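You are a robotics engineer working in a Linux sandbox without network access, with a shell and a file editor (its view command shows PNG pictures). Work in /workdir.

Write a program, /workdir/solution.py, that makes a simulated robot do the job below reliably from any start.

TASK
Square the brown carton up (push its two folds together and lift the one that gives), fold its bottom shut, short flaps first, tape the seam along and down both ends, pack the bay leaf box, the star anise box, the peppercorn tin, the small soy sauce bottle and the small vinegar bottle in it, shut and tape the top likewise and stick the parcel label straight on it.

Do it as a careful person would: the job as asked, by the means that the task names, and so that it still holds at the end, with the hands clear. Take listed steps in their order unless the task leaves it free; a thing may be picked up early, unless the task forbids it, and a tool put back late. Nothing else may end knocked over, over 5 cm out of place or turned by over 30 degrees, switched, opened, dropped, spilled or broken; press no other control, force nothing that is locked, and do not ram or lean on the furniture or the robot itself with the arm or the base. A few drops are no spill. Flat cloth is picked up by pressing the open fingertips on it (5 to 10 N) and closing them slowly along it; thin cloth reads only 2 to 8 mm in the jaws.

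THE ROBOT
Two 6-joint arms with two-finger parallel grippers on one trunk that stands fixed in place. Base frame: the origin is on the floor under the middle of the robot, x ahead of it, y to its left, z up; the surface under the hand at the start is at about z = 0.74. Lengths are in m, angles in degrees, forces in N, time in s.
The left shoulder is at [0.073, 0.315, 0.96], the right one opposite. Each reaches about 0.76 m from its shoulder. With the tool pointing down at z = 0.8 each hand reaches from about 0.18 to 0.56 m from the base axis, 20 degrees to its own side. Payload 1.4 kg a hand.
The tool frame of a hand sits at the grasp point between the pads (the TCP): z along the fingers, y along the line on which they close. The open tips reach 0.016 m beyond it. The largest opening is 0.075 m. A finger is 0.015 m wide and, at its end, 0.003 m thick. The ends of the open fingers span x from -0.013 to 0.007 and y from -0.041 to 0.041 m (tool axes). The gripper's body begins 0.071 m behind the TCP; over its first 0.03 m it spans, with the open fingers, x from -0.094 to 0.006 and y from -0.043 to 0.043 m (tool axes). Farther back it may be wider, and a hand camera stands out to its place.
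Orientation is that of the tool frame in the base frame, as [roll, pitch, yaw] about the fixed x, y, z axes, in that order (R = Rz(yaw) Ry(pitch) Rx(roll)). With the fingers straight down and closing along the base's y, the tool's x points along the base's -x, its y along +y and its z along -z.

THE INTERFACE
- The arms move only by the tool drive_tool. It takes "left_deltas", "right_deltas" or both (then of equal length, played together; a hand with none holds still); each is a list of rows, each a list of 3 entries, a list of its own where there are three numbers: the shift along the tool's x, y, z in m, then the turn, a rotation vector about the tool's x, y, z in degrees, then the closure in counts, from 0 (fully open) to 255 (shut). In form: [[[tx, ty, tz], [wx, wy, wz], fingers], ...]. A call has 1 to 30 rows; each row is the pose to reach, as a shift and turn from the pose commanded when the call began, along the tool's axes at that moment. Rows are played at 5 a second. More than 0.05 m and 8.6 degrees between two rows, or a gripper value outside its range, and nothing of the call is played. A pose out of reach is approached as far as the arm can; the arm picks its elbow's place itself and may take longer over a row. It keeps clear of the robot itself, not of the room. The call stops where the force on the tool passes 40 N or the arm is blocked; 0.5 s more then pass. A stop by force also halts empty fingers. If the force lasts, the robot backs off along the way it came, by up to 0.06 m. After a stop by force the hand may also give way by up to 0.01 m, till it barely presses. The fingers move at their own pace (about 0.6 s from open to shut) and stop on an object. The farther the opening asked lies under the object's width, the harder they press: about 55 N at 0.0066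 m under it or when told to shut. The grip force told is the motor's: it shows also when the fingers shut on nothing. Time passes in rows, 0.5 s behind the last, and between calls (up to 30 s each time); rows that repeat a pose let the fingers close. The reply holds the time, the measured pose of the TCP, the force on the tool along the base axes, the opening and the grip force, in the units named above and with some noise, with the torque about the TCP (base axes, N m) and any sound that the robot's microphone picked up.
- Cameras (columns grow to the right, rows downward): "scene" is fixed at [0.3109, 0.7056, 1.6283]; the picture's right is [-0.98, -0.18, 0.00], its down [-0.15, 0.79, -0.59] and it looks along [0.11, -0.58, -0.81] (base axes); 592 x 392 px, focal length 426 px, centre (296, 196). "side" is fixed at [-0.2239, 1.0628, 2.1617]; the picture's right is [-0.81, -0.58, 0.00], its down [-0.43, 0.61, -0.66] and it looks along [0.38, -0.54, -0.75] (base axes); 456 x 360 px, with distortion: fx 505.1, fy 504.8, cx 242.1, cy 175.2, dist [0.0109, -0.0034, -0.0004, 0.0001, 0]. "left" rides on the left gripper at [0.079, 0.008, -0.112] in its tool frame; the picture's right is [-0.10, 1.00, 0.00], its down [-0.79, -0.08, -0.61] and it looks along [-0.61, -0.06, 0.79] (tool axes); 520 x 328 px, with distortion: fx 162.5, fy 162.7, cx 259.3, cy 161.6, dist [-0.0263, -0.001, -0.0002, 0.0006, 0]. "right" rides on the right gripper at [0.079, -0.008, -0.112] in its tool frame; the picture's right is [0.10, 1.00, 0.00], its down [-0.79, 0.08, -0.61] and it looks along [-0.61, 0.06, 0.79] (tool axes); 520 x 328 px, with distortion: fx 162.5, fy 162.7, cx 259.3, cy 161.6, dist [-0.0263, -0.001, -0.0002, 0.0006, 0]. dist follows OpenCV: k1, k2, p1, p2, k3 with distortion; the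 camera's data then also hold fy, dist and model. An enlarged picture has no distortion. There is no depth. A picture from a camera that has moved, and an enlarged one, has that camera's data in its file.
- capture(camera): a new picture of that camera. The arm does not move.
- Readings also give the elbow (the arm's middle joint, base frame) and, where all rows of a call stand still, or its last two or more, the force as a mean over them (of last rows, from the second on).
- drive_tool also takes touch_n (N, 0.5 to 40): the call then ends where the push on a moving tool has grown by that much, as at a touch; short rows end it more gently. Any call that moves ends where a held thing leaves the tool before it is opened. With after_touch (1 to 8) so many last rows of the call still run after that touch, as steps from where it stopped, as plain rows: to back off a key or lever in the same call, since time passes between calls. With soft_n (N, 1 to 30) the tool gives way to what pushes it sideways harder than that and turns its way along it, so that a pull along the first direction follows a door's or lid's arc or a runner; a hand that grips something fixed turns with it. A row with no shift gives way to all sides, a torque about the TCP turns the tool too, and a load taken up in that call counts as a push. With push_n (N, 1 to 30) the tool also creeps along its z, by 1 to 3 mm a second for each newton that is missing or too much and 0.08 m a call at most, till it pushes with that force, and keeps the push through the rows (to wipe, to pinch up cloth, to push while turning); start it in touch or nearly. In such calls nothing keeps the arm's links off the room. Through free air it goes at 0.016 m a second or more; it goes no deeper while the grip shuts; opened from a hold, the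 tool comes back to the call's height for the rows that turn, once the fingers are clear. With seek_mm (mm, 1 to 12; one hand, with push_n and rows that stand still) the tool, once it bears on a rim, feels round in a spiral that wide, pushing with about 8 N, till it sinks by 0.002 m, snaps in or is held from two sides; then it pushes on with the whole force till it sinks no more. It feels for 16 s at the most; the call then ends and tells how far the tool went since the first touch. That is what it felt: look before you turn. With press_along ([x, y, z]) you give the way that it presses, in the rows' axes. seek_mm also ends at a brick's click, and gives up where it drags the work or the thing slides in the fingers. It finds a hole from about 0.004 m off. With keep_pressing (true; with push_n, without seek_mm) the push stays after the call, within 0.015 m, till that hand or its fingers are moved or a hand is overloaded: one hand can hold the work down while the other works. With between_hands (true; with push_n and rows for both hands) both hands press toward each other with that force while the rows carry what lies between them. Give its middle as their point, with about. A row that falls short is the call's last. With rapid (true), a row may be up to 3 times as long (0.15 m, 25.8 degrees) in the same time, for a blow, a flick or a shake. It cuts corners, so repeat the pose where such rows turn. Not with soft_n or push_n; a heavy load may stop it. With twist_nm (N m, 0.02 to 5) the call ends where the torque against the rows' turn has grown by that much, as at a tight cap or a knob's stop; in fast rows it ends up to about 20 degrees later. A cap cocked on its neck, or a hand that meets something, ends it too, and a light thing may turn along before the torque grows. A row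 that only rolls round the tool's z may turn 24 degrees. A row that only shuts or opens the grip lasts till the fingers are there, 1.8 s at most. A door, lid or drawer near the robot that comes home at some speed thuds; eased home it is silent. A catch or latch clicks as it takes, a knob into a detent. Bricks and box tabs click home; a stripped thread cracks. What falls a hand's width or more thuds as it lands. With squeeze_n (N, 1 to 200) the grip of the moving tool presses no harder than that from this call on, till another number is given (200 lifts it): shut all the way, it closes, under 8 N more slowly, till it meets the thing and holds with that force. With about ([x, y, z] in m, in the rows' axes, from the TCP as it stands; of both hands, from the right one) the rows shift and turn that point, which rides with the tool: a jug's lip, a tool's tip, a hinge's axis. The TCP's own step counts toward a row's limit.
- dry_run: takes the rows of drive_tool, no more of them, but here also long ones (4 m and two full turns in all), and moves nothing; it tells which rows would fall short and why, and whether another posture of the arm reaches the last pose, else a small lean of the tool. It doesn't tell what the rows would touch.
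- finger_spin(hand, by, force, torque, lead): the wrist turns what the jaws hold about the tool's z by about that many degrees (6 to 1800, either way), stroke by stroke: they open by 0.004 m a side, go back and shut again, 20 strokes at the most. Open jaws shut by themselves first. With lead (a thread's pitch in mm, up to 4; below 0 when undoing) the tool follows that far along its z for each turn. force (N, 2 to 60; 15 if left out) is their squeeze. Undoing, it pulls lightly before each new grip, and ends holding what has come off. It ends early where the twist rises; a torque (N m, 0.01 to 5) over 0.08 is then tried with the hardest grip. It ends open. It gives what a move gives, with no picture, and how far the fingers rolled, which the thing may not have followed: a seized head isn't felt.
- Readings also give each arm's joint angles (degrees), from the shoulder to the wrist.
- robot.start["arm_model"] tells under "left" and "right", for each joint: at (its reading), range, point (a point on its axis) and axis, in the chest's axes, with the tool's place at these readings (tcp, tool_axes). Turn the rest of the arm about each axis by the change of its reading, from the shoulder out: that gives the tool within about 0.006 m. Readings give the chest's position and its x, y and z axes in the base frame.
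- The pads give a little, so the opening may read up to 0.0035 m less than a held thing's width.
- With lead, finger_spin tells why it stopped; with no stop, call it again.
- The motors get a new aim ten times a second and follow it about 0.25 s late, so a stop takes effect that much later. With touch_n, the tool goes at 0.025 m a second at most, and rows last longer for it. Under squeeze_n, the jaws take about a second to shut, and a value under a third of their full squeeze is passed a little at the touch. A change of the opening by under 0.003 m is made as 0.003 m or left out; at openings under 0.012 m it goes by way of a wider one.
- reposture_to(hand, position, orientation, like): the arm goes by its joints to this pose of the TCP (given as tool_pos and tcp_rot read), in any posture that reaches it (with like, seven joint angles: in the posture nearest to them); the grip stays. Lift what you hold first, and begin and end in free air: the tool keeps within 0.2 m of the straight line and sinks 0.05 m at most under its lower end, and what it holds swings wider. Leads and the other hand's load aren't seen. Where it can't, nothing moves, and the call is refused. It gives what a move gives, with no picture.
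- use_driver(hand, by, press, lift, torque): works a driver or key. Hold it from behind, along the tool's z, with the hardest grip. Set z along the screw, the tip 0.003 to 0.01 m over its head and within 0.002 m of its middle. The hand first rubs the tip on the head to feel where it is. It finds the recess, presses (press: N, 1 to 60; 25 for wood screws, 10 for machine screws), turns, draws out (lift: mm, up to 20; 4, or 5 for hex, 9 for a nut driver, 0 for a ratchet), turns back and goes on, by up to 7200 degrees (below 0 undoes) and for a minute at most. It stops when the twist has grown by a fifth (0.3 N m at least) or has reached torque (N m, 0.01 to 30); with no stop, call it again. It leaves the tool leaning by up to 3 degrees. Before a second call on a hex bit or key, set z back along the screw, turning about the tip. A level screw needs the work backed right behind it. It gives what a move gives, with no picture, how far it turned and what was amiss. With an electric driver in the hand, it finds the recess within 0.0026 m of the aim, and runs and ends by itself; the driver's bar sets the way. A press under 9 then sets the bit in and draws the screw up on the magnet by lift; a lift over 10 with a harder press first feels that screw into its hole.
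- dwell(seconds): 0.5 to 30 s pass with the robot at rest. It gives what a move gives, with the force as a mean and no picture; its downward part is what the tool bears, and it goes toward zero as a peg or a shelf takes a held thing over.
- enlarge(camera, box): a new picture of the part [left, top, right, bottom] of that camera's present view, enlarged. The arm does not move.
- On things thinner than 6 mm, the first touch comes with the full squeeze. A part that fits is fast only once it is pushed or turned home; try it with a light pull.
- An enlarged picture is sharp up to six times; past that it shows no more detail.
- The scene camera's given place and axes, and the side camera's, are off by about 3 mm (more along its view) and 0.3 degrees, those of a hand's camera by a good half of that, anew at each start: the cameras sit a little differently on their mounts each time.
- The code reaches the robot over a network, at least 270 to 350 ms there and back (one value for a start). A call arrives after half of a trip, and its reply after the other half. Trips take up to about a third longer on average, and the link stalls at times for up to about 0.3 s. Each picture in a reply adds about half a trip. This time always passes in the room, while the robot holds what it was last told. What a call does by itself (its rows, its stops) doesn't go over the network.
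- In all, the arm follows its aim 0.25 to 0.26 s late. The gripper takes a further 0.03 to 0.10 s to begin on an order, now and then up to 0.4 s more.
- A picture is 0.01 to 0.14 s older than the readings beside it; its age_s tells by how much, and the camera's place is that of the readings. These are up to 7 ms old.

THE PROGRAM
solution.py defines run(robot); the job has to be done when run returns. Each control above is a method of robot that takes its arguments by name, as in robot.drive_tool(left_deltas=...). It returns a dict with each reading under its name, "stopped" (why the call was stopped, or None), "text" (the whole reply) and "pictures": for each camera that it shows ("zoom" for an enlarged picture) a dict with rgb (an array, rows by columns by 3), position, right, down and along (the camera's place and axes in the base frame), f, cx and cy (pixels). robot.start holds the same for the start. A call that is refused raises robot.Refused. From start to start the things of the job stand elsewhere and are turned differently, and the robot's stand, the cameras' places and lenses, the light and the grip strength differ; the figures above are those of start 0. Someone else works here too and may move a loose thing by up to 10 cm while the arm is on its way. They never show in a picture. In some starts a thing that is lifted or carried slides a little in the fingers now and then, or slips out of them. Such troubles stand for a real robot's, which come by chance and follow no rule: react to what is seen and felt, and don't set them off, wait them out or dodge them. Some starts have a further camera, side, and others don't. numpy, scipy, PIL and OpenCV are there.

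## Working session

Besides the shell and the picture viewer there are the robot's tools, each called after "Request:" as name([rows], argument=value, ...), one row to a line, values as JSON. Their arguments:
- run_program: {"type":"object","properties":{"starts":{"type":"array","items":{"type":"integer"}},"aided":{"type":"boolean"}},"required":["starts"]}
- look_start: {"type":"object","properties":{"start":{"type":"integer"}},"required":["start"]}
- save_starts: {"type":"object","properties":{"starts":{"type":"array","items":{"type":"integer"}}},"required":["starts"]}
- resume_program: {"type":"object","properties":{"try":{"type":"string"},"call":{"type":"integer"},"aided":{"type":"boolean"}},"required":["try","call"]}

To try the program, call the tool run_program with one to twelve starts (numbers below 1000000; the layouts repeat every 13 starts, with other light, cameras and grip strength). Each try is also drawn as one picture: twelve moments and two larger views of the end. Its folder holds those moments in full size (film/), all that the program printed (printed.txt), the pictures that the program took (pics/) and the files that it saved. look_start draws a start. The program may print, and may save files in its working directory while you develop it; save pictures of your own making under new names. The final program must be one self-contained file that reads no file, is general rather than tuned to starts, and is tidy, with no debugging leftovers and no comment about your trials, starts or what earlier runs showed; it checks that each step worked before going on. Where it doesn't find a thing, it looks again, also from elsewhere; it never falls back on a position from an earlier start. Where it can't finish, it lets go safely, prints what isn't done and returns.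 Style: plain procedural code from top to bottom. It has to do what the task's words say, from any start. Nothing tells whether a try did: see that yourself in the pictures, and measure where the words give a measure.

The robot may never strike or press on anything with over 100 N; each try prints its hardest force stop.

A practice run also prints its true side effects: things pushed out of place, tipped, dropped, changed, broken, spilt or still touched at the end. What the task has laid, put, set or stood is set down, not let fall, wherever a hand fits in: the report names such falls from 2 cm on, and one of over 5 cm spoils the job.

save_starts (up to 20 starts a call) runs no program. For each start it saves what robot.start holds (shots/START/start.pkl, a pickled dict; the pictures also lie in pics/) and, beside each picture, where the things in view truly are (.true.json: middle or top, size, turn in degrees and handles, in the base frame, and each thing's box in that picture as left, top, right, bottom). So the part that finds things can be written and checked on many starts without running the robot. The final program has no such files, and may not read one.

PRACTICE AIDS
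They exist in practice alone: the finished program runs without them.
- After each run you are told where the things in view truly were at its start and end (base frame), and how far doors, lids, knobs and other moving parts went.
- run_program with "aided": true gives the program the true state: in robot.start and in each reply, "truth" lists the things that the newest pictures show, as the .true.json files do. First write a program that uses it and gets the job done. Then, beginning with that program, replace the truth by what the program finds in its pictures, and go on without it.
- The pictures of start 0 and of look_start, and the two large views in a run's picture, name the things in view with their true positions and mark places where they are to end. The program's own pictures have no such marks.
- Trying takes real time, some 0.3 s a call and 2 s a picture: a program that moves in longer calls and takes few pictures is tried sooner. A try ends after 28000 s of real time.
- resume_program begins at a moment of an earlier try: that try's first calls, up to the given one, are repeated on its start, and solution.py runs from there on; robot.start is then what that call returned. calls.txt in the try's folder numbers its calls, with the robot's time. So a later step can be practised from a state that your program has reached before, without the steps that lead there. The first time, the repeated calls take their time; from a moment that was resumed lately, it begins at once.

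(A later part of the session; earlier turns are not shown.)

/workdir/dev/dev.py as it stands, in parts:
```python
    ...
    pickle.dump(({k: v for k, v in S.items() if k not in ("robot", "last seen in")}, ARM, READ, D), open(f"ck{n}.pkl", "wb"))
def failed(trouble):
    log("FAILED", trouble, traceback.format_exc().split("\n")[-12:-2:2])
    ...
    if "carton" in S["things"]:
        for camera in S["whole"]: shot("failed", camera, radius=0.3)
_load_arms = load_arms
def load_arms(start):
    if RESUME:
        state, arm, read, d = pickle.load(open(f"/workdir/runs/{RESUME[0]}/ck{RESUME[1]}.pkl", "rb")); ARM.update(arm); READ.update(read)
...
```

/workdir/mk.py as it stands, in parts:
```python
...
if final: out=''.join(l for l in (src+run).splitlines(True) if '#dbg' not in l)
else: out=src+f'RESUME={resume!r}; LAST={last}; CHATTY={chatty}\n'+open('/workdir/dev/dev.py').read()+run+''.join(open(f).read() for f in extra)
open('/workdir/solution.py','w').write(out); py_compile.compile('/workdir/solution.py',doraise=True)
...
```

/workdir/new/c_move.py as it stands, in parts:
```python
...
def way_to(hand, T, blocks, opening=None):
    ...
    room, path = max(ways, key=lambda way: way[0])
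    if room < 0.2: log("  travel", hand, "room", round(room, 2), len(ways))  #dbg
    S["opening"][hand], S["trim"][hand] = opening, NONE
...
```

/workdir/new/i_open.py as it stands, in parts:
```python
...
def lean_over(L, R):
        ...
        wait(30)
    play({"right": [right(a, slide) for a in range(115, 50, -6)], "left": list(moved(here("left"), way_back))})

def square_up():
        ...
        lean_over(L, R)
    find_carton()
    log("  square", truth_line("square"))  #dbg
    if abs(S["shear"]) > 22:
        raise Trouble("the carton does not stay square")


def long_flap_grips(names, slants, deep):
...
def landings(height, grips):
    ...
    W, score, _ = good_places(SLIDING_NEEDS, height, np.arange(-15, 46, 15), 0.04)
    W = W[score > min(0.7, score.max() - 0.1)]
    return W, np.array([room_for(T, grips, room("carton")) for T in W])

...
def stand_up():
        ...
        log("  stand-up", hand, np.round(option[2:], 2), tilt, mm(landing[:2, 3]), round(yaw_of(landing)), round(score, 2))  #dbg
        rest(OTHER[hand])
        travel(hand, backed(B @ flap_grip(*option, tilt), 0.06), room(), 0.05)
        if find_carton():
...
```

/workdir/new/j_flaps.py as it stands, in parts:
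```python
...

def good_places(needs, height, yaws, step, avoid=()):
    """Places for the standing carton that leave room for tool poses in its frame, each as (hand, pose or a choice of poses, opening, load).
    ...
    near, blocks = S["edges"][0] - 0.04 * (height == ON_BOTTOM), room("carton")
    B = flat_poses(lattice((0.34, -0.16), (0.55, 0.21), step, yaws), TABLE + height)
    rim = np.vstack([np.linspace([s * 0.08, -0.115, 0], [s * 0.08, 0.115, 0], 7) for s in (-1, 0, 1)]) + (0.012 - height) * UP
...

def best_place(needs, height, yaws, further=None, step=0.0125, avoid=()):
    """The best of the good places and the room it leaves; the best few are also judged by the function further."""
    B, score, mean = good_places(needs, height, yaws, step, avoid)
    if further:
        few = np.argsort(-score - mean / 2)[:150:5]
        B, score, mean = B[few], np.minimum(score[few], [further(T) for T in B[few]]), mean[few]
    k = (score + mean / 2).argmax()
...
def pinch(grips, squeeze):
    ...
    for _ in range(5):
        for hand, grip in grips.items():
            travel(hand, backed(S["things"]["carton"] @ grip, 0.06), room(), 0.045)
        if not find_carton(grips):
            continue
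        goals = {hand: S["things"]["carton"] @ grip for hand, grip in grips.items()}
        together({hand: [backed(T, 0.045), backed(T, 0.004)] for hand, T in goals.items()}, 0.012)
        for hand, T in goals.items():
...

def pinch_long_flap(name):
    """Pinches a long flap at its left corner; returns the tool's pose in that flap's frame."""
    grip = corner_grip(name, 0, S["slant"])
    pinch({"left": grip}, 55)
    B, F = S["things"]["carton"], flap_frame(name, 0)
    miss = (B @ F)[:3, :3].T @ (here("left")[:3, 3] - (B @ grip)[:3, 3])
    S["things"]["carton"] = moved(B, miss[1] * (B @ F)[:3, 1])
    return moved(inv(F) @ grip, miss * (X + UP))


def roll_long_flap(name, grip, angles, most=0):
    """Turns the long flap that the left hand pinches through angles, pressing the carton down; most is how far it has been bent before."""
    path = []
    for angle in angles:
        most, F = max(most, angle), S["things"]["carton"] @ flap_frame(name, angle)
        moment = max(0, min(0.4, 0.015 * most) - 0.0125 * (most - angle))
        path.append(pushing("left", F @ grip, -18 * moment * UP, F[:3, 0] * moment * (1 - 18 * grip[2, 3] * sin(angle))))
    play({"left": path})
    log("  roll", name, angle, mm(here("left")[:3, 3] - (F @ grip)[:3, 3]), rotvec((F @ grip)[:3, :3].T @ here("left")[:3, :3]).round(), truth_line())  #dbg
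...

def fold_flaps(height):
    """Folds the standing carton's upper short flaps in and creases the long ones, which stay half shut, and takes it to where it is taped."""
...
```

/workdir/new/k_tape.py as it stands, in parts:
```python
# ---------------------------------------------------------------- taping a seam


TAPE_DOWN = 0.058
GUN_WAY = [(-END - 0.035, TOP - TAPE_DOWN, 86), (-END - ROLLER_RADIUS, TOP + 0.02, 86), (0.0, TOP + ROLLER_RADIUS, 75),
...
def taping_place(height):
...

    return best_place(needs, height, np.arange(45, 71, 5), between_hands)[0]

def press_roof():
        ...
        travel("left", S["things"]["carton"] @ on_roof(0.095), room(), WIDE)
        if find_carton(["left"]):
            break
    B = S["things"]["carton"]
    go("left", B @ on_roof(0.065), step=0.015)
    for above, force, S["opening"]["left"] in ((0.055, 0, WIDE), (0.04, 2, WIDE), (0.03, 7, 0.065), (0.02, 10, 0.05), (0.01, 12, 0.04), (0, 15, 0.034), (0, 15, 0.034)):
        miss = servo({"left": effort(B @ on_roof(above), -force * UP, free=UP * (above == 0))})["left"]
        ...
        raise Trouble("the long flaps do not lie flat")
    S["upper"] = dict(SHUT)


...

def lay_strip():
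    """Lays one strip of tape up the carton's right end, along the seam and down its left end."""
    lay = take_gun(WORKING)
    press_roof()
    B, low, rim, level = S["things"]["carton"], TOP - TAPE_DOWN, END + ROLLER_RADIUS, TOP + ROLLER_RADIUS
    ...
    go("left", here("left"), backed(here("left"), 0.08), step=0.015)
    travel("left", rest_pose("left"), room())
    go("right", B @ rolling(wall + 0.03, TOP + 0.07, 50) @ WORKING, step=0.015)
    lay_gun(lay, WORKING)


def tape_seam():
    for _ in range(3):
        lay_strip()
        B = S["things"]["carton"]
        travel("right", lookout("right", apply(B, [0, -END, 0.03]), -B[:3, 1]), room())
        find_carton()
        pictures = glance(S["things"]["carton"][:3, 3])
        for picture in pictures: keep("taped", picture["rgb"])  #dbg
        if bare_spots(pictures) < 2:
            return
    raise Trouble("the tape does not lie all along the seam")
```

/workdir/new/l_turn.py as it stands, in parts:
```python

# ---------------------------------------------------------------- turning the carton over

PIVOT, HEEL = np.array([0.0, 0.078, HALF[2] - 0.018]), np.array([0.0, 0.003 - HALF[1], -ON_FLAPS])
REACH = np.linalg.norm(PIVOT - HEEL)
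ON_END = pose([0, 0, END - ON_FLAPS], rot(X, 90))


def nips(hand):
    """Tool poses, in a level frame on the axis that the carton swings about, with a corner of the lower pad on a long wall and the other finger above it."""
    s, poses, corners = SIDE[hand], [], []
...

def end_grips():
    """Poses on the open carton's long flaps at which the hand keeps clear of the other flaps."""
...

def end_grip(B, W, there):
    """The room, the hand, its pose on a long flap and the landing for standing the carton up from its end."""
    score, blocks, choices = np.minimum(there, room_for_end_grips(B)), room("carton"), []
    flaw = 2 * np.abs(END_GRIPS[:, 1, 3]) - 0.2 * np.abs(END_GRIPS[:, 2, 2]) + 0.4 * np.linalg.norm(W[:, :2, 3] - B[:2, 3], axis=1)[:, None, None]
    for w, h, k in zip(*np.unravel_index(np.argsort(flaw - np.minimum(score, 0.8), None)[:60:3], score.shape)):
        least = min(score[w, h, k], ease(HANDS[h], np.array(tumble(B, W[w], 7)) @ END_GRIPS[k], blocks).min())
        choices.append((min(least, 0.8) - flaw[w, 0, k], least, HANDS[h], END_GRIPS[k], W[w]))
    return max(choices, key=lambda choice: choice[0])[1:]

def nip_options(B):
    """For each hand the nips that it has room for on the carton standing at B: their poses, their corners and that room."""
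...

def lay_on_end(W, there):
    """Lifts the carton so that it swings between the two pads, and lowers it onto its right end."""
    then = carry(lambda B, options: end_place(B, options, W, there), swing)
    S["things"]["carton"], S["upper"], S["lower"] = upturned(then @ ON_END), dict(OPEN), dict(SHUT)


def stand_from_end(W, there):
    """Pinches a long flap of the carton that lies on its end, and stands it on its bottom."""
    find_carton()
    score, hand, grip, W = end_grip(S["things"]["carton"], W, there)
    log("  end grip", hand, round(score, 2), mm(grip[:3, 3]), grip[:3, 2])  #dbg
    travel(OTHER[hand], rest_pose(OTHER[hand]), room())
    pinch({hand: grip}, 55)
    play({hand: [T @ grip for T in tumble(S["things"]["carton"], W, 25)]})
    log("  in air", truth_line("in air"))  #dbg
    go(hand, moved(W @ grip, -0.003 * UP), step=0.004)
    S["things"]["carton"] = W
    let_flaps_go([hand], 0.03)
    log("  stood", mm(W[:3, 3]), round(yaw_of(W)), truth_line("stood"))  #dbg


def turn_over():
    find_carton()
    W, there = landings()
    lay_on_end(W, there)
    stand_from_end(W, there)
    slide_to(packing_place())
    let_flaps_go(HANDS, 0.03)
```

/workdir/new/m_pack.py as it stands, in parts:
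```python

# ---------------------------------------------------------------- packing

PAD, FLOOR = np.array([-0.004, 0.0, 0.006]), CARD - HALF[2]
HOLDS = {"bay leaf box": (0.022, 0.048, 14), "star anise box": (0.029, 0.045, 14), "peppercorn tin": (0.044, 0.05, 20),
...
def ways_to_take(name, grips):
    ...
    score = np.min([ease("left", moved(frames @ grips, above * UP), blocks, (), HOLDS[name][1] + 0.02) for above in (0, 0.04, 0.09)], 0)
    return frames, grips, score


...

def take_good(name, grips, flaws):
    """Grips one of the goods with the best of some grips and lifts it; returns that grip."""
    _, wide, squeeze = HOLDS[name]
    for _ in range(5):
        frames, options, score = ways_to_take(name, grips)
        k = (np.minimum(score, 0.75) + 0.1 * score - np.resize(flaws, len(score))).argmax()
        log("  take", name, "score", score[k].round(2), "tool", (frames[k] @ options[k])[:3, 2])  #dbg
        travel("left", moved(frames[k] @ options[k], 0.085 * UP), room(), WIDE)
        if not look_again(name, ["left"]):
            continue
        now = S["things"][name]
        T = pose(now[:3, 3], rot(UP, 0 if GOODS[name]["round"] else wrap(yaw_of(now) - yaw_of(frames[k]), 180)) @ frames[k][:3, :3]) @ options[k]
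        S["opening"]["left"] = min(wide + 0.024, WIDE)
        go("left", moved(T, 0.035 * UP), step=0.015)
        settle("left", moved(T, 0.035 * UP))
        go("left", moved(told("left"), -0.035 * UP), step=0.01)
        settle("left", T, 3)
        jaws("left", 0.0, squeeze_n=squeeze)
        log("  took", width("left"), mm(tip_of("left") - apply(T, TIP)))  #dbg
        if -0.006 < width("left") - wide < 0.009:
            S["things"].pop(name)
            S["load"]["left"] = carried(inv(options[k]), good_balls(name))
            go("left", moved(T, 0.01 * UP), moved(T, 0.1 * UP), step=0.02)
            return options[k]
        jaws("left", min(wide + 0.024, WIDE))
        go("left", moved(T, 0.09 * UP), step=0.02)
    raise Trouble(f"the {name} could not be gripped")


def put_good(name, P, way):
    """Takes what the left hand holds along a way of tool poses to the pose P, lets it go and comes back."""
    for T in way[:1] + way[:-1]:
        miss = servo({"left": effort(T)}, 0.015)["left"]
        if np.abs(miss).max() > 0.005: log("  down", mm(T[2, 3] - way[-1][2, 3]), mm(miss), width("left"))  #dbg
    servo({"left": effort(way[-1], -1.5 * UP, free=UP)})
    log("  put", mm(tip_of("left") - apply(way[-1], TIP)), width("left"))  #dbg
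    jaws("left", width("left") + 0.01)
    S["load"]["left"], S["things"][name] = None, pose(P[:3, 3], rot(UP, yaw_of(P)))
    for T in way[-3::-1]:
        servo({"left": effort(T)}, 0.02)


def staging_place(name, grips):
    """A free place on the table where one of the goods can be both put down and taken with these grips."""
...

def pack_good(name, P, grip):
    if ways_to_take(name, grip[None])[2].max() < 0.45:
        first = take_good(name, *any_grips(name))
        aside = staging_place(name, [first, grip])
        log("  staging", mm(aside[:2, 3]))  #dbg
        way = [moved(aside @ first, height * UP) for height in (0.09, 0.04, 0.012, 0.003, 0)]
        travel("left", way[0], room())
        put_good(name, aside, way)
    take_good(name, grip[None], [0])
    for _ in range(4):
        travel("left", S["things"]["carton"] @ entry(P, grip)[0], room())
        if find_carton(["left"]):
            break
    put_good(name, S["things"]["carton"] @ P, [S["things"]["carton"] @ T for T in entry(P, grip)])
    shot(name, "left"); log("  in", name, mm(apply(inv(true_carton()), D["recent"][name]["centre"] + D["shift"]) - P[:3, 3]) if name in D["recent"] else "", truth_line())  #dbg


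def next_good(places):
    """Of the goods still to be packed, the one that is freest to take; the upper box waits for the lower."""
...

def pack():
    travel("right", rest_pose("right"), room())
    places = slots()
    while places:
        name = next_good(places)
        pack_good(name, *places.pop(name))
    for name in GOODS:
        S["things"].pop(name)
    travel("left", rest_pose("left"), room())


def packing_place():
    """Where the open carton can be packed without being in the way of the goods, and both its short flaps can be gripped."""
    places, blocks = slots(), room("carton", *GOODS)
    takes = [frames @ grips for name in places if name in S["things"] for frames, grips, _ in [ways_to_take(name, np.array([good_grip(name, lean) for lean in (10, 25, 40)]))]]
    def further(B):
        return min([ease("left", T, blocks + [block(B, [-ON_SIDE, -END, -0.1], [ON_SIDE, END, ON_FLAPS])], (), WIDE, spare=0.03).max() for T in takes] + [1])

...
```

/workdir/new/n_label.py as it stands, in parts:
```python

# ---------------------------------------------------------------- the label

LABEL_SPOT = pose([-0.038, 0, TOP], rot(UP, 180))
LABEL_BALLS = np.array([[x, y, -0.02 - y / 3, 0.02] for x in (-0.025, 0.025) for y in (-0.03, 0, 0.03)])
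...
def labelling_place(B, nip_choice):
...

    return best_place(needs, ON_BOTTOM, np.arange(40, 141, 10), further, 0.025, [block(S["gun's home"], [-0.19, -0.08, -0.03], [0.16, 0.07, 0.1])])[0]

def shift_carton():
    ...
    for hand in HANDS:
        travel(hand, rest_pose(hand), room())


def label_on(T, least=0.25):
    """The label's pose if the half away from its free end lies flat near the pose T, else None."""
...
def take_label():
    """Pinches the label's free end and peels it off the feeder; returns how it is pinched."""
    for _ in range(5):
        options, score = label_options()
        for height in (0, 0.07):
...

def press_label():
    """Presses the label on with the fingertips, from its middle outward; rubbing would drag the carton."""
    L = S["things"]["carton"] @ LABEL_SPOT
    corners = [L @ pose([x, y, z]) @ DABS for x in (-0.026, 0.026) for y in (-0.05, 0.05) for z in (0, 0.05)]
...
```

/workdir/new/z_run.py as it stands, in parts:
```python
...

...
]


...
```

```bash
cd /workdir; cat > tmp/e2.py <<'E'
from ed import *
# ---- flaps
sub('j_flaps.py', '''        few = np.argsort(-score - mean / 2)[:150:5]
''', '''        numbers = np.column_stack([B[:, :2, 3], [6 * yaw_of(T) for T in B], np.arange(len(B))])
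        few = [int(pick[3]) for pick in peaks(numbers, score + mean / 2, min(36, len(B)), 0.02)]
''')
sub('j_flaps.py', '''        for hand, grip in grips.items():
            travel(hand, backed(S["things"]["carton"] @ grip, 0.06), room(), 0.045)
''', '''        for hand, grip in grips.items():
            T = backed(S["things"]["carton"] @ grip, 0.06)
            if len(grips) > 1 and hand == "left" and ease(hand, T[None], (), other_arm(hand), 0.045, spare=0.05)[0] < ease(hand, T[None], ())[0]:
                rest("right")
            travel(hand, T, room(), 0.045)
''')
between('j_flaps.py', 'def pinch_long_flap(', 'def roll_long_flap(', '''def pinch_long_flap(name):
    """Pinches a long flap at its left corner; returns the tool's pose in that flap's frame."""
    grip = corner_grip(name, S["upper"][name], S["slant"])
    pinch({"left": grip}, 55)
    B, F = S["things"]["carton"], flap_frame(name, S["upper"][name])
    miss = (B @ F)[:3, :3].T @ (here("left")[:3, 3] - (B @ grip)[:3, 3])
    S["things"]["carton"] = moved(B, miss[1] * (B @ F)[:3, 1] * (X + Y))
    return moved(inv(F) @ grip, miss * (X + UP))


def drag(name, grip, W):
    """Slides the carton to W by the long flap that the left hand pinches, and lets that go."""
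    play({"left": [T @ flap_frame(name, S["upper"][name]) @ grip for T in line(S["things"]["carton"], W, 0.008, 2.5)]})
    S["things"]["carton"] = W
    let_flaps_go(["left"], 0.025)


''')
between('j_flaps.py', 'def fold_flaps(', None, '''def fold_left_flap(W):
    """Squares the carton at W and bends its left short flap so far that it stays flat; the right hand keeps hold of the other."""
    slide_to(W)
    push_short_flap("left", (0, 12, 24, 36, 48, 62, 76, 90, 105, 120, 134, 146, 150), W @ SHORT_GRIPS["right"])
    wait(12)
    together({"left": [W @ pad_pose("left", angle) for angle in (120, 95, 70)] + [backed(W @ pad_pose("left", 70), 0.06)],
              "right": [W @ SHORT_GRIPS["right"]]}, 0.015)


def fold_right_flap():
    """Holds the right short flap down until the far flap is over it, and creases that one."""
    grip = pinch_long_flap("far")
    push_short_flap("right", (0, 12, 24, 36, 48, 62, 76, 90, 100), S["things"]["carton"] @ flap_frame("far", 0) @ grip)
    roll_long_flap("far", grip, np.arange(2.5, 46, 2.5))
    go("right", backed(told("right"), 0.09), step=0.015)
    rest("right")
    crease_long_flap("far", grip, 47.5)
    let_flaps_go(["left"], 0.025)


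def fold_flaps(height):
    """Folds the standing carton's upper short flaps in and creases the long ones, which stay half shut, and takes it to where it is taped."""
    W = folding_place(height)
    S["taping place"] = taping_place(height)
    if not S["upper"]["left"]:
        fold_left_flap(W)
    elif not S["upper"]["right"]:
        pinch({"right": SHORT_GRIPS["right"]}, 30)
    if not S["upper"]["right"]:
        fold_right_flap()
    grip = pinch_long_flap("near")
    crease_long_flap("near", grip, S["upper"]["near"] + 2.5)
    drag("near", grip, S["taping place"])
    log("  folded", truth_line("folded"))  #dbg


''')
# ---- tape
sub('k_tape.py', '''# ---------------------------------------------------------------- taping a seam


''', '''# ---------------------------------------------------------------- taping a seam

''')
sub('k_tape.py', 'np.arange(45, 71, 5), between_hands', 'np.arange(35, 71, 5), between_hands')
sub('k_tape.py', '''        if find_carton(["left"]):
            break
    B = S["things"]["carton"]
    go("left", B @ on_roof(0.065), step=0.015)
''', '''        stayed = find_carton(["left"])
        distance, angle = apart(S["things"]["carton"], S["taping place"])
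        if S["upper"] != SHUT and (distance > 0.025 or angle > 9):
            drag("near", pinch_long_flap("near"), S["taping place"])
        elif stayed:
            break
    B = S["things"]["carton"]
    go("left", B @ on_roof(0.065), step=0.015)
''')
sub('k_tape.py', '''    S["upper"] = dict(SHUT)
''', '''    expect(B, SHUT, S["lower"])
''')
sub('k_tape.py', '''def lay_strip():
    """Lays one strip of tape up the carton's right end, along the seam and down its left end."""
    lay = take_gun(WORKING)
''', '''def working_grip():
    if gun_room(S["things"]["gun"], WORKING[None])[0] < 0.15:
        park_gun()
    return WORKING


def lay_strip():
    """Lays one strip of tape up the carton's right end, along the seam and down its left end."""
    take_gun(working_grip)
''')
sub('k_tape.py', '''    travel("left", rest_pose("left"), room())
    go("right", B @ rolling(wall + 0.03, TOP + 0.07, 50) @ WORKING, step=0.015)
    lay_gun(lay, WORKING)
''', '''    rest("left")
    go("right", B @ rolling(wall + 0.03, TOP + 0.07, 50) @ WORKING, step=0.015)
    lay_gun(S["held"]["right"]["place"])
''')
between('k_tape.py', 'def tape_seam():', None, '''def tape_seam():
    lay_strip()
    B = S["things"]["carton"]
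    travel("right", lookout("right", apply(B, [0, -END, 0.03]), -B[:3, 1]), room())
    find_carton()
    pictures = glance(S["things"]["carton"][:3, 3])
    for picture in pictures: keep("taped", picture["rgb"])  #dbg
    if S["upper"] != SHUT or bare_spots(pictures) > 1:
        raise Trouble("the tape does not lie all along the seam")


''')
# ---- turning
sub('l_turn.py', '''

# ---------------------------------------------------------------- turning''', '''# ---------------------------------------------------------------- turning''')
between('l_turn.py', 'def end_grips():', 'def nip_options(', '''def end_grip(B, W, there):
    """The room, the hand, the number of its grip and the landing for standing the carton up from its end."""
    flaws = 2 * np.abs(END_GRIPS[:, 1, 3]) - 0.2 * np.abs(END_GRIPS[:, 2, 2])
    return best_tipping(B, room_for(B, END_GRIPS, room("carton")), W, there, flaws, lambda T, k: np.array(tumble(B, T, 7)) @ END_GRIPS[k])


''')
sub('l_turn.py', '''rot(X, 90))


def nips''', '''rot(X, 90))
END_GRIPS = np.array([flap_grip(*option) for option in long_flap_grips(("far", "near"), range(-40, 41, 10), 0.02)])


def nips''')
between('l_turn.py', 'def lay_on_end(', None, '''def lay_on_end(W, there):
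    """Lifts the carton so that it swings between the two pads, and lowers it onto its right end."""
    then = carry(lambda B, options: end_place(B, options, W, there), swing)
    S["things"]["carton"] = then
    expect(upturned(then @ ON_END), OPEN, SHUT)
    find_carton()
    if stands():
        raise Trouble("the carton has not swung onto its end")


def stand_from_end(W, there):
    """Pinches a long flap of the carton that lies on its end, and stands it on its bottom."""
    score, hand, k, landing = end_grip(S["things"]["carton"], W, there)
    log("  end grip", hand, round(score, 2), mm(END_GRIPS[k, :3, 3]), END_GRIPS[k, :3, 2], mm(landing[:2, 3]), round(yaw_of(landing)))  #dbg
    rest(OTHER[hand])
    pinch({hand: END_GRIPS[k]}, 55)
    way = tumble(S["things"]["carton"], landing, 25)
    expect(landing, OPEN, SHUT)
    play({hand: [T @ END_GRIPS[k] for T in way]})
    go(hand, moved(landing @ END_GRIPS[k], -0.003 * UP), step=0.004)
    let_flaps_go([hand], 0.03)
    find_carton()
    log("  stood", truth_line("stood"))  #dbg
    if not stands():
        raise Trouble("the carton has fallen back")


def turn_over():
    W, there = landings(ON_BOTTOM, END_GRIPS)
    if S["upper"] == SHUT:
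        lay_on_end(W, there)
    if not stands():
        stand_from_end(W, there)
    slide_to(packing_place())
    let_flaps_go(HANDS, 0.03)


''')
# ---- packing
sub('m_pack.py', '''

# ---------------------------------------------------------------- packing''', '''# ---------------------------------------------------------------- packing''')
sub('m_pack.py', '''    return frames, grips, score
''', '''    return frames, grips, np.minimum(score, 20 * (0.38 - np.abs((frames @ grips)[:, 2, 1])))
''')
between('m_pack.py', 'def take_good(', 'def staging_place(', '''def take_good(name, grips, flaws):
    """Grips one of the goods with the best of some grips and lifts it."""
    (_, wide, squeeze), higher = HOLDS[name], 0.0
    for _ in range(6):
        frames, options, score = ways_to_take(name, grips)
        k = (np.minimum(score, 0.75) + 0.1 * score - np.resize(flaws, len(score))).argmax()
        log("  take", name, "score", score[k].round(2), "tool", (frames[k] @ options[k])[:3, 2])  #dbg
        if score[k] < -0.3:
            raise Trouble(f"the {name} is out of reach")
        spin = inv(S["things"][name]) @ frames[k]
        travel("left", moved(frames[k] @ options[k], 0.085 * UP), room(), WIDE)
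        if not look_again(name, ["left"]):
            continue
        P = S["things"][name] = S["things"][name] @ spin
        T = P @ pose(higher * UP) @ options[k]
        S["opening"]["left"] = min(wide + 0.024, WIDE)
        go("left", moved(T, 0.035 * UP), step=0.015)
        settle("left", moved(T, 0.035 * UP))
        go("left", moved(told("left"), -0.035 * UP), step=0.01)
        settle("left", T, 3)
        jaws("left", 0.0, squeeze_n=squeeze)
        log("  took", width("left"), mm(tip_of("left") - apply(T, TIP)))  #dbg
        if -0.005 < width("left") - wide < (0.0035 if "bottle" in name else 0.008):
            hold("left", name, options[k], good_balls(name))
            return go("left", moved(T, 0.01 * UP), moved(T, 0.1 * UP), step=0.02)
        higher += 0.004 * np.sign(width("left") - wide)
        jaws("left", min(wide + 0.024, WIDE))
        go("left", moved(T, 0.09 * UP), step=0.02)
        S["things"][name] = P @ inv(spin)
    raise Trouble(f"the {name} could not be gripped")


def put_good(way):
    """Takes what the left hand holds down a way of tool poses, lets it go and comes back."""
    name = S["held"]["left"]["name"]
    for T in way[:1] + way[:-1]:
        miss = servo({"left": effort(T)}, 0.015)["left"]
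        if np.abs(miss).max() > 0.005: log("  down", mm(T[2, 3] - way[-1][2, 3]), mm(miss), width("left"))  #dbg
    miss = servo({"left": effort(way[-1], -1.5 * UP, free=UP)})["left"]
    log("  put", mm(miss), width("left"))  #dbg
    if miss[2] > 0.016:
        raise Trouble(f"the {name} does not go down to its place")
    jaws("left", width("left") + 0.01)
    empty("left")
    for T in way[-3::-1]:
        servo({"left": effort(T)}, 0.02)


def stand_good(P):
    """Stands what the left hand holds at P, on the table or the tray."""
    name, grip = S["held"]["left"]["name"], S["held"]["left"]["grip"]
    way = [moved(P @ grip, height * UP) for height in (0.09, 0.04, 0.012, 0.003, 0)]
    travel("left", way[0], room())
    put_good(way)
    S["things"][name] = pose(P[:3, 3]) if GOODS[name]["round"] and P[2, 2] > 0.9 else P


''')
between('m_pack.py', 'def pack_good(', 'def next_good(', '''def pack_good(name, P, grip):
    if ways_to_take(name, grip[None])[2].max() < 0.45:
        take_good(name, *any_grips(name))
        stand_good(staging_place(name, [S["held"]["left"]["grip"], grip]))
        log("  staging", mm(S["things"][name][:2, 3]))  #dbg
    take_good(name, grip[None], [0])
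    for _ in range(4):
        travel("left", S["things"]["carton"] @ entry(P, grip)[0], room())
        if find_carton(["left"]):
            break
    put_good([S["things"]["carton"] @ T for T in entry(P, grip)])
    shot(name, "left"); log("  in", name, mm(apply(inv(true_carton()), D["recent"][name]["centre"] + D["shift"]) - P[:3, 3]) if name in D["recent"] else "", truth_line())  #dbg


''')
between('m_pack.py', 'def pack():', 'def packing_place(', '''def pack():
    rest("right")
    places = S.setdefault("slots", slots())
    while any(name in S["things"] for name in GOODS):
        name = next_good({name: place for name, place in places.items() if name in S["things"]})
        pack_good(name, *places[name])
    rest("left")


''')
sub('m_pack.py', 'places, blocks = slots(), room("carton", *GOODS)', 'places, blocks = S.setdefault("slots", slots()), room("carton", *GOODS)')
sub('m_pack.py', '    places = S.setdefault("slots", slots())\n    while', '    places = S["slots"]\n    while')
sub('m_pack.py', '''for T in takes] + [1])''', '''for T in takes] + [between_arms(B)])''')
sub('j_flaps.py', '''def good_places(''', '''def between_arms(B):
    """The room between the arms when they pinch the short flaps of the carton at B."""
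    return min(ease("left", backed(B @ SHORT_GRIPS["left"], back)[None], (), outline("right", backed(B @ SHORT_GRIPS["right"], back)), 0.045)[0] for back in (0, 0.06))


def good_places(''')
sub('i_open.py', '''    W = W[score > min(0.7, score.max() - 0.1)]
    return W, np.array([room_for''', '''    score = np.minimum(score, [between_arms(T) for T in W])
    W = W[score > min(0.7, score.max() - 0.1)]
    return W, np.array([room_for''')
# ---- label
sub('n_label.py', '''

# ---------------------------------------------------------------- the label''', '''# ---------------------------------------------------------------- the label''')
sub('n_label.py', '''    find_carton()
    S["things"]["carton"] = carry(labelling_place, sliding)
    log("  shifted", truth_line("shifted"))  #dbg
    for hand in HANDS:
        travel(hand, rest_pose(hand), room())
''', '''    then = S["things"]["carton"] = carry(labelling_place, sliding)
    rest(*HANDS)
    find_carton()
    log("  shifted", truth_line("shifted"))  #dbg
    distance, angle = apart(S["things"]["carton"], then)
    if distance > 0.03 or angle > 15:
        raise Trouble("the carton has not come along")
''')
sub('n_label.py', '''    """Pinches the label's free end and peels it off the feeder; returns how it is pinched."""
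''', '''    """Pinches the label's free end and peels it off the feeder; returns how it is pinched."""
    S["things"].setdefault("label", S["things"]["feeder"])
''')
between('n_label.py', 'def press_label():', '    corners = [', '''def press_label():
    """Presses the label on with the fingertips, from its middle outward; rubbing would drag the carton."""
    L = S["things"]["carton"] @ LABEL_SPOT
''')
sub('n_label.py', '''    travel(OTHER[hand], rest_pose(OTHER[hand]), room())
''', '''    rest(OTHER[hand])
''')
between('n_label.py', '''    travel(hand, rest_pose(hand), room())


def stick_label''', None, '''    rest(hand)
    find_carton()
    lies = label_on(S["things"]["carton"] @ LABEL_SPOT)
    shot("labelled", "scene", radius=0.14)  #dbg
    if lies is None or apart(lies, S["things"]["carton"] @ LABEL_SPOT)[1] > 8:
        raise Trouble("the label does not lie straight on the carton")


''')
open('/workdir/new/z_run.py', 'w').write('''# ---------------------------------------------------------------- the job

STEPS = [
    ("look at the table", survey),
    ("lay the tape gun ready", park_gun),
    ("square the carton up", square_up),
    ("stand the carton on its top flaps", stand_on_flaps),
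    ("fold its bottom flaps", lambda: fold_flaps(ON_FLAPS)),
    ("tape its bottom", tape_seam),
    ("turn it over", turn_over),
    ("pack the goods", pack),
    ("fold its top flaps", lambda: fold_flaps(ON_BOTTOM)),
    ("tape its top", tape_seam),
    ("move it off the tape gun's place", shift_carton),
    ("lay the label on it", lambda: lay_label(take_label())),
    ("press the label on", press_label),
    ("put the tape gun back", return_gun),
]


def note_loss(hand):
    """Where a hand has lost what it held, that is to be sought below it; what has fallen into the open carton is packed."""
    held = S["held"][hand]
    if held and abs(width(hand) - held["width"]) > 0.006:
        empty(hand)
        T = here(hand) @ inv(held["grip"])
        inside = held["name"] in GOODS and (np.abs(apply(inv(S["things"]["carton"]), T[:3, 3]))[:2] < HALF[:2]).all()
        if not inside:
            S["things"][held["name"]] = placed(*T[:2, 3], held["place"][2, 3], yaw_of(T))
            S["dropped"].add(held["name"])


def let_go():
    """Ends all pushing, takes the hands out of the work and puts back what they still hold."""
    wait(1)
    for hand in HANDS:
        note_loss(hand)
    for hand in sorted(HANDS, key=lambda hand: S["held"][hand] is not None):
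        with contextlib.suppress(Trouble, S["robot"].Refused):
            go(hand, here(hand))
            if not S["held"][hand]:
                empty(hand)
                jaws(hand, min(width(hand) + 0.012, WIDE))
            if apart(here(hand), rest_pose(hand))[0] > 0.03:
                play({hand: way_out(hand, told(hand), room())})
            if S["held"][hand]:
                (lay_gun if hand == "right" else stand_good)(S["held"][hand]["place"])
            rest(hand)


def attempt(what, step):
    """Tries a step a few times, each time from how things are found to be; tells whether it was done."""
    for tries in range(4):
        try:
            if tries and S.get("upper"):
                find_carton()
            step()
            return True
        except (Trouble, S["robot"].Refused) as trouble:
            print(f"Could not {what}: {trouble}.")
            if failed(trouble, tries): return False  #dbg
            if "edges" in S:
                let_go()
    return False


def run(robot):
    begin(robot)
    for n, (what, step) in enumerate(STEPS):
        if skip(n):  #dbg
            continue  #dbg
        if not attempt(what, step):
            print("Not done: " + "; ".join(what for what, _ in STEPS[n:]) + ".")
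            return
        checkpoint(n)  #dbg
    print("The carton is packed, taped and labelled.")
''')
sub('dev/dev.py', 'def failed(trouble):', 'def failed(trouble, tries):')
sub('dev/dev.py', '''        for camera in S["whole"]: shot("failed", camera, radius=0.3)
''', '''        for camera in S["whole"]: shot("failed", camera, radius=0.3)
    return tries >= GIVE_UP
GIVE_UP = 1
''')
sub('tmp/fake.py', "return before,0.0,True", "return before,0.0,0.3")
sub('tmp/fake.py', "D={'recent':{}}", "D={'recent':{}}\ndef failed(*a): return True")
sub('tmp/fake.py', "'carry'))", "'carry','over'))")
E
cd tmp && python3 e2.py; cd ..; ./mk.py final; python3 -m pyflakes solution.py 2>&1 | head; (python3 tmp/fake.py 0 1 2 3 4 5 6 > tmp/f0.txt 2>&1 & python3 tmp/fake.py 7 8 9 10 11 12 > tmp/f1.txt 2>&1 & sleep 570; cat tmp/f0.txt tmp/f1.txt | cut -c1-210)
```

```text
python3.13: No module named pyflakes
== layout 7 
 3 t=34 n=13 cpu=2 
     ! stand_up/travel 0.17 right q=[ 9. 15. 115. 33. 56.  2.] room=54 block11:3@[-9 27 14] block14:7@[-9 27 14] block12:28@[ 3 27 14]
 6 t=111 n=58 cpu=10 place [0.49 0.14] 110 score 0.31
     ! pinch/travel 0.22 right q=[ 6. 31. 88. 60. 50. 78.] room=28 block15:4@[ -9 -24 14] block12:25@[-76 -36 -62] ball2:79@[ 85  0 -119]
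 9 t=154 n=79 cpu=14 
     ! roll_to -3.78 right q=[ 84. 59. 53. -11. 141. -42.] room=23 ball20:-71@[ -44  0 -115] ball21:-34@[-80 -31 -86] ball19:-10@[ -44  0 -143]
     ! lay_strip/travel -0.02 left q=[-14. -23. 119. 62. 83. -10.] room=26 ball2:5@[ -8 -31 -86] ball1:48@[-28 -10 -41] ball0:64@[-38 -7 -19]
     ! rest/travel -0.44 left q=[ -9. -24. 119. 63. 87. -8.] room=25 ball1:-4@[ 2 -4 1] ball0:-4@[ 3 -2 14] ball2:-2@[ -2 -9 -37]
     ! lay_strip -3.21 right q=[ 83. 56. 41.  5. 139. -31.] room=11 ball2:-59@[-19 -14  3] ball4:-19@[-40 24 -62] ball1:-18@[ 2 15 1]
     ! lay_gun/travel -2.36 right q=[ 81. 57. 28. 17. 139. -29.] room=-2 ball2:-42@[ 0 17 -11] ball3:-39@[-47 19 -29] ball13:-16@link1
 10 t=40 n=22 cpu=3 place [0.465 0.09 ] 90 score -0.23 | nip room [np.float64(-0.19), np.float64(0.9)]
     ! carry/travel 0.19 left q=[ -4. 68. 37. 85. 41. -14.] room=3 block14:38@[ 3 40 14] block15:42@[ 3 40 14] block9:45@[ 3 40 14]
== layout 8 
 6 t=107 n=58 cpu=9 place [0.465 -0.135] 50 score 0.39
     ! stand_from_end 0.13 right q=[ 61. 17. 111. 19. 126. 42.] room=52 block13:3@[ 85  0 -119] block14:148@link9 ball2:165@link1
 7 t=256 n=140 cpu=9 staging [301 400] | staging [301 400]
 8 t=166 n=73 cpu=11 place [0.49 -0.11] 10 score 0.33
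 9 t=151 n=79 cpu=16 
     ! roll_to -4.32 right q=[ 86. 60. 49. -7. 148. -40.] room=19 ball20:-81@[ -44  0 -115] ball21:-28@[-80 -31 -86] ball19:-13@[ -44  0 -143]
     ! rest/travel -0.07 left q=[ -9. -24. 119. 63. 87. -8.] room=25 ball2:4@[ 85  0 -119] ball0:7@[ 3 -2 14] ball1:12@[ 0 -6 -11]
     ! lay_strip -2.57 right q=[ 86. 58. 33. 13. 146. -29.] room=3 ball2:-46@[ -9 -13 14] ball4:-18@[-40 24 -62] ball14:-14@link1
     ! lay_gun/travel -2.31 right q=[ 83. 60. 23. 23. 147. -28.] room=-7 ball2:-41@[-9 13 14] ball14:-21@link1 ball3:-21@[-47 19 -29]
 10 t=49 n=29 cpu=2 place [0.44 0.09] 110 score 0.04 | nip room [np.float64(0.11), np.float64(0.66)]
 11 t=29 n=15 cpu=1 
     ! lay_label -0.02 right q=[ 70. 72. 30. 86. 153. 12.] room=-0 block7:41@[ 85  0 -119] ball0:44@link1 ball1:50@link1
== layout 9 
 6 t=113 n=57 cpu=20 place [0.54 0.04] 110 score -0.05
     ! pinch/travel -0.17 right q=[ 35. -15. 139.  1. 124. 33.] room=36 block12:-3@[ -9 -24 14] block18:2@[ 2 -26  1] block17:50@[ -9 -24 14]
 7 t=246 n=136 cpu=9 staging [378 425] | staging [378 400]
     ! take_good/travel 0.21 left q=[ 1. 18. 119.  6. 75. -19.] room=56 block15:4@[ -5 -50 -62] block9:11@[ -5 -50 -62] block14:39@[ 0 -43 -11]
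 9 t=153 n=80 cpu=7 
     ! roll_to 0.13 right q=[ 74. 13. 126. -39. 136. -44.] room=42 ball11:8@[-76 24 -62] ball22:11@[-76 24 -62] ball21:15@[-80 31 -86]
 10 t=40 n=21 cpu=23 place [0.515 -0.11 ] 80 score -1.21 | nip room [np.float64(-1.16), np.float64(0.82)] | travel left room -0.02 4
     ! carry/travel -0.82 left q=[23. 81. 19. 87. 40. -3.] room=-11 block15:27@[-19 -41  3] block9:27@[ -9 -40 14] block8:27@[ -9 -40 14]
     ! carry -0.82 left q=[24. 82. 19. 86. 40. -2.] room=-11 ball0:103@[ 3 -40 14] ball1:120@[ 3 -40 14] block8:120@link5
== layout 10 
 2 t=153 n=14 cpu=1 
     ! feel_table -1.03 left q=[ 12. 37. 125.  1. 80. 15.] room=50 block10:-21@[ -8 31 -86] block9:1@[-44 31 -86] block12:59@[ -8 31 -86]
     ! break_fold -0.86 left q=[ 13. 36. 125.  2. 80. 16.] room=50 block10:-17@[ -8 31 -86] block9:7@[-44 31 -86] block12:62@[ -8 31 -86]
     ! lean_over 0.19 left q=[ 15. 30. 123.  9. 80. 18.] room=52 block10:4@[ -4 11 -49] block9:40@[-57 10 -40] block12:78@[ -8 31 -86]
 3 t=35 n=13 cpu=2 
     ! stand_up/travel -0.18 right q=[ 7. 20. 108. 37. 55. -3.] room=51 block11:-4@[ 3 -27 14] block14:-3@[ 3 27 14] block13:14@[-38 -32 -19]
 6 t=103 n=54 cpu=8 place [0.415 -0.06 ] 70 score -0.81
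 10 t=40 n=21 cpu=13 place [0.44 -0.085] 80 score 0.0 | nip room [np.float64(0.06), np.float64(0.9)] | travel left room 0.19 3
     ! carry/travel -0.72 left q=[19. 81. 20. 55. 22. 11.] room=-10 block0:28@link1 block14:38@[ 3 40 14] block15:42@[ 3 40 14]
     ! carry 0.22 left q=[20. 76. 33. 46. 22. 12.] room=3 block0:33@link1 block8:136@link5 ball2:155@[ 3 -40 14]
== layout 11 
 3 t=31 n=12 cpu=2 
     ! stand_up/travel -0.06 right q=[20. 33. 89. 37. 59. 11.] room=51 block14:-1@[-9 27 14] block11:-1@[ 3 27 14] block12:17@[ 3 27 14]
 9 t=152 n=79 cpu=12 
     ! roll_to -4.17 right q=[ 85. 58. 52. -10. 143. -42.] room=22 ball20:-78@[ -44  0 -115] ball21:-34@[-80 -31 -86] ball19:-9@[ -44  0 -143]
     ! lay_strip/travel 0.12 left q=[-15. -24. 119. 61. 83. -11.] room=27 ball2:7@[ -8 -31 -86] ball1:46@[ -8 -31 -86] ball0:64@[-38 -7 -19]
     ! rest/travel -0.31 left q=[ -9. -24. 119. 63. 87. -8.] room=25 ball0:-1@[ 3 -2 14] ball2:4@[ 85  0 -119] ball1:6@[ 0 -6 -11]
     ! lay_strip -3.05 right q=[ 85. 56. 37.  9. 141. -31.] room=7 ball2:-56@[ -9 -13 14] ball4:-22@[-40 24 -62] ball3:-17@[-38 -18 -19]
     ! lay_gun/travel -2.57 right q=[ 81. 56. 31. 16. 138. -28.] room=1 ball2:-46@[ 2 15 1] ball3:-32@[-47 19 -29] ball13:-16@link1
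 10 t=44 n=26 cpu=2 place [0.465 0.09 ] 100 score 0.06 | nip room [np.float64(0.11), np.float64(0.89)]
== layout 12 
 7 t=223 n=122 cpu=8 staging [332 500]
 10 t=41 n=21 cpu=12 place [0.465 -0.085] 80 score -0.0 | nip room [np.float64(0.05), np.float64(0.85)] | travel left room 0.18 3
     ! carry/travel -0.69 left q=[19. 81. 20. 55. 22. 11.] room=-10 block14:38@[ 3 40 14] block15:42@[ 3 40 14] block9:44@[ 3 40 14]
     ! carry 0.22 left q=[20. 76. 33. 46. 22. 12.] room=3 block0:73@[-76 50 -62] block8:137@link5 ball2:155@[ 3 -40 14]
```

```bash
cd /workdir; sleep 45; cat tmp/f0.txt | cut -c1-170 | grep -v "lay_strip\|lay_gun\|rest/travel\|carry"
```

```text
== layout 0 
 6 t=110 n=55 cpu=13 
     ! pinch/travel 0.14 right q=[ 17. 11. 120. -15. 68. -84.] room=34 block11:3@[-9 24 14] block17:6@[-9 24 14] block13:10@[-9 24 14]
 7 t=285 n=154 cpu=12 staging [332 400] | staging [332 400] | staging [357 -100]
 9 t=150 n=79 cpu=6 
     ! roll_to 0.14 right q=[ 74. 13. 126. -39. 136. -44.] room=42 ball11:8@[-76 24 -62] ball22:11@[-76 24 -62] ball21:15@[-80 31 -86]
 10 t=48 n=25 cpu=23 place [0.49 -0.06] 100 score -1.24 | nip room [np.float64(-1.16), np.float64(0.72)] | travel left room -0.02 4
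== layout 1 
 6 t=129 n=65 cpu=20 
     ! pinch/travel -0.44 right q=[ 28. -5. 150. -24. 117. 23.] room=25 block12:-9@[-47 31 -29] block18:16@[ -1 -30 -24] block17:42@[-9 24 14]
 7 t=243 n=138 cpu=8 staging [330 450] | staging [330 425]
 10 t=43 n=23 cpu=12 place [0.49 -0.035] 90 score -0.01 | nip room [np.float64(0.06), np.float64(0.79)] | travel left room 0.19 3
== layout 2 
 3 t=33 n=13 cpu=2 
     ! stand_up/travel -0.18 right q=[11. 42. 74. 46. 56. 3.] room=42 block14:-4@[ 3 27 14] block11:15@[ -9 -27 14] block15:27@[ 2 29 1]
 7 t=251 n=137 cpu=11 staging [378 450] | staging [378 425]
 10 t=40 n=22 cpu=14 place [0.54 -0.06] 90 score -0.13 | nip room [np.float64(-0.06), np.float64(0.78)]
== layout 3 
 5 t=152 n=80 cpu=7 
     ! roll_to -0.42 right q=[ 85. 15. 104. -18. 143. -42.] room=35 ball21:-3@[-76 24 -62] ball11:8@[-76 -24 -62] ball22:11@[-76 -24 -62]
 7 t=252 n=138 cpu=9 staging [288 450] | staging [313 400]
 8 t=164 n=72 cpu=10 place [0.503 -0.097] 10 score 0.4
 9 t=153 n=79 cpu=26 travel right room 0.1 4
     ! roll_to -3.98 right q=[ 85. 60. 49. -7. 147. -40.] room=19 ball20:-75@[ -44  0 -115] ball21:-31@[-80 -31 -86] ball19:-9@[ -44  0 -143]
 10 t=44 n=23 cpu=3 place [0.44 0.04] 90 score -0.21 | nip room [np.float64(-0.16), np.float64(0.85)]
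 11 t=32 n=15 cpu=1 
     ! lay_label 0.11 right q=[ 69. 65. 45. 87. 153. 20.] room=1 block7:35@[ 85  0 -119] ball2:65@link2 ball0:73@link1
== layout 4 
 6 t=104 n=57 cpu=12 place [0.44 -0.16] 70 score 0.24
 7 t=236 n=136 cpu=8 staging [282 425] | staging [307 375]
 9 t=152 n=79 cpu=12 
     ! roll_to -4.17 right q=[ 85. 58. 53. -10. 143. -42.] room=23 ball20:-78@[ -44  0 -115] ball21:-34@[-80 -31 -86] ball19:-10@[ -44  0 -143]
 10 t=42 n=23 cpu=2 place [0.465 0.09 ] 90 score 0.07 | nip room [np.float64(0.11), np.float64(0.89)]
== layout 5 
 3 t=33 n=13 cpu=2 
     ! stand_up/travel -0.13 right q=[ -0.  9. 122. 33. 55. -0.] room=53 block14:-3@[-9 27 14] block11:5@[ 3 27 14] block12:28@[ 2 29 1]
 6 t=110 n=56 cpu=7 place [0.415 -0.06 ] 70 score -1.33
     ! pinch/travel 0.21 right q=[ 6. 31. 89. 60. 50. 78.] room=28 block15:4@[ -9 -24 14] block12:25@[-76 -36 -62] ball2:79@[ 85  0 -119]
== layout 6 
 6 t=107 n=56 cpu=7 place [0.465 0.19 ] 120 score 0.23
 7 t=250 n=138 cpu=8 staging [357 450] | staging [282 425]
 9 t=152 n=80 cpu=21 travel left room 0.17 1
     ! roll_to -3.98 right q=[ 85. 60. 49. -7. 147. -40.] room=19 ball20:-75@[ -44  0 -115] ball21:-31@[-80 -31 -86] ball19:-9@[ -44  0 -143]
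 10 t=36 n=21 cpu=2 place [0.44 0.065] 80 score -0.2 | nip room [np.float64(-0.16), np.float64(0.87)]
```

```bash
cd /workdir; cat > tmp/e3.py <<'E'
from ed import *
sub('tmp/fake.py', '''why(h,TT[j],bl,balls,w).replace('  ',' '))''', '''f'{j if i is None else i}/{len(T)}',why(h,TT[j],bl,balls,w).replace('  ',' '))''')
sub('tmp/fake.py', '''        LOG.clear(); R.worst={};''', '''        if i<FROM: continue
        if i==FROM>0: st,R=pickle.load(open(f'/workdir/tmp/fk/{n}_{i}.pkl','rb')); S.update(st,robot=R)
        if i>UPTO: break
        pickle.dump(({k:v for k,v in S.items() if k!='robot'},R),open(f'/workdir/tmp/fk/{n}_{i}.pkl','wb'))
        LOG.clear(); R.worst={};''')
sub('tmp/fake.py', "for n in [int(a) for a in sys.argv[1:] if a!='-v']:", "for n in [int(a) for a in sys.argv[1:] if a.isdigit()]:")
sub('tmp/fake.py', "V='-v' in sys.argv;", "FROM,UPTO=next((map(int,a.split(':')) for a in sys.argv if ':' in a),(0,99)); os.makedirs('/workdir/tmp/fk',exist_ok=True); sys.stdout.reconfigure(line_buffering=True)\nV='-v' in sys.argv;")
sub('tmp/fake.py', "s.start=pickle.load(open(f'/workdir/shots/{n}/start.pkl','rb'));", "s.start=dict(pickle.load(open(f'/workdir/shots/{n}/start.pkl','rb')),pictures=0);")
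sub('j_flaps.py', 'def good_places(needs, height, yaws, step, avoid=()):', 'def good_places(needs, height, yaws, step, avoid=(), leftmost=0.21):')
sub('j_flaps.py', '(0.55, 0.21), step', '(0.55, leftmost), step')
sub('j_flaps.py', 'def best_place(needs, height, yaws, further=None, step=0.0125, avoid=()):', 'def best_place(needs, height, yaws, further=None, step=0.0125, **limits):')
sub('j_flaps.py', 'good_places(needs, height, yaws, step, avoid)\n', 'good_places(needs, height, yaws, step, **limits)\n')
sub('n_label.py', '''0.025, [block(S["gun's home"]''', '''0.025, avoid=[block(S["gun's home"]''')
sub('k_tape.py', '''0.06))]

    def between''', '''0.06))]
    needs += [(hand, pose(PIVOT) @ nips(hand)[0][::2], WIDE, None) for hand in HANDS]

    def between''')
sub('k_tape.py', 'np.arange(35, 71, 5), between_hands)', 'np.arange(35, 71, 5), between_hands, leftmost=0.03)')
E
cd tmp; python3 e3.py; cd ..; sed -i 's/^    if room < 0.2: log("  travel"/    if room < 0.45: log("  travel"/' new/c_move.py; (python3 tmp/fake.py 0:6 1 2 > tmp/f0.txt 2>&1 & python3 tmp/fake.py 0:6 5 9 > tmp/f1.txt 2>&1; wait); cat tmp/f0.txt tmp/f1.txt | cut -c1-230
```

```text
== layout 1 
 6 t=134 n=66 cpu=22 
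     ! pinch/travel -0.44 right 15/21 q=[ 28. -5. 150. -24. 117. 23.] room=25 block12:-9@[-47 31 -29] block18:16@[ -1 -30 -24] block17:42@[-9 24 14]
== layout 2 
 3 t=33 n=13 cpu=2 
     ! stand_up/travel -0.18 right 0/30 q=[11. 42. 74. 46. 56. 3.] room=42 block14:-4@[ 3 27 14] block11:15@[ -9 -27 14] block15:27@[ 2 29 1]
== layout 5 
 3 t=33 n=13 cpu=2 
     ! stand_up/travel -0.13 right 0/30 q=[ -0.  9. 122. 33. 55. -0.] room=53 block14:-3@[-9 27 14] block11:5@[ 3 27 14] block12:28@[ 2 29 1]
 6 t=110 n=56 cpu=8 place [0.415 -0.06 ] 70 score -1.33
     ! pinch/travel 0.21 right 1/30 q=[ 6. 31. 89. 60. 50. 78.] room=28 block15:4@[ -9 -24 14] block12:25@[-76 -36 -62] ball2:79@[ 85  0 -119]
== layout 9 
 6 t=113 n=57 cpu=20 place [0.54 0.04] 110 score -0.05 | travel right room 0.43 3
     ! pinch/travel -0.17 right 16/24 q=[ 35. -15. 139.  1. 124. 33.] room=36 block12:-3@[ -9 -24 14] block18:2@[ 2 -26  1] block17:50@[ -9 -24 14]
```

```bash
cd /workdir; python3 - <<'E'
import sys; sys.path.insert(0,'/workdir/tmp')
from ed import *
sub('i_open.py','''"right": [right(a, slide) for a in range(115, 50, -6)]''','''"right": [moved(fold_arc(R, a), -slide * across) for a in range(115, 50, -6)]''')
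E
cat > tmp/dbg1.py <<'E'
src=open('/workdir/tmp/fake.py').read()
src=src.replace("if __name__=='__main__':","""
_p=passage
def passage(hand,A,B,blocks,balls,opening,load):
    path,r=_p(hand,A,B,blocks,balls,opening,load)
    e=ease(hand,np.array(path),blocks,balls,opening,load,0.04,0.0)
    if e.min()<0.2: print(hand,'room',round(r,2),'fine',e.round(1),inverse(ARM[hand],A).round(),inverse(ARM[hand],B).round(),mm(A[:3,3]),mm(B[:3,3]))
    return path,r
if 1:""")
exec(src)
E
python3 tmp/dbg1.py 6:6 1 | cut -c1-400
```

```text
== layout 1 
right room -0.1 fine [ 0.8  0.8  0.9  1.   1.   1.   1.   1.   0.9  1.   1.   1.   1.   0.9  0.9  0.9  1.   1.   1.   1.   1.   1.   1.   1.   0.9  0.9  0.9  0.9  0.5 -0.1 -0.2 -0.2 -0.2 -0.2  0.1  0.5  0.6] [  -2.   15.  114.    0.   51. -103.] [ 29.   1. 155. -22. 112.  20.] [ 561 -242  964] [ 363 -187  832]
right room 0.85 fine [ 0.8  0.8  0.9  0.9  0.9  1.   1.   1.   1.   1.   1.   1.   1.   1.   1.   1.   1.   1.   1.   1.   1.   1.   1.   1.   1.   1.   1.   1.   1.   1.   1.   1.   1.   1.   0.9  0.9  0.9  0.9  0.9  0.9  0.9  1.   1.
  1.   1.   1.   1.   1.   1.   0.9  0.9  0.9  0.9  0.  -0.2 -0.1 -0.2 -0.1 -0.   0.3  0.6  0.6] [  3.  10. 101.  18.  55. -99.] [ 29.   1. 155. -22. 112.  20.] [ 561 -212 1054] [ 363 -187  832]
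 6 t=134 n=66 cpu=15 
     ! pinch/travel -0.44 right 15/21 q=[ 28. -5. 150. -24. 117. 23.] room=25 block12:-9@[-47 31 -29] block18:16@[ -1 -30 -24] block17:42@[-9 24 14]
```

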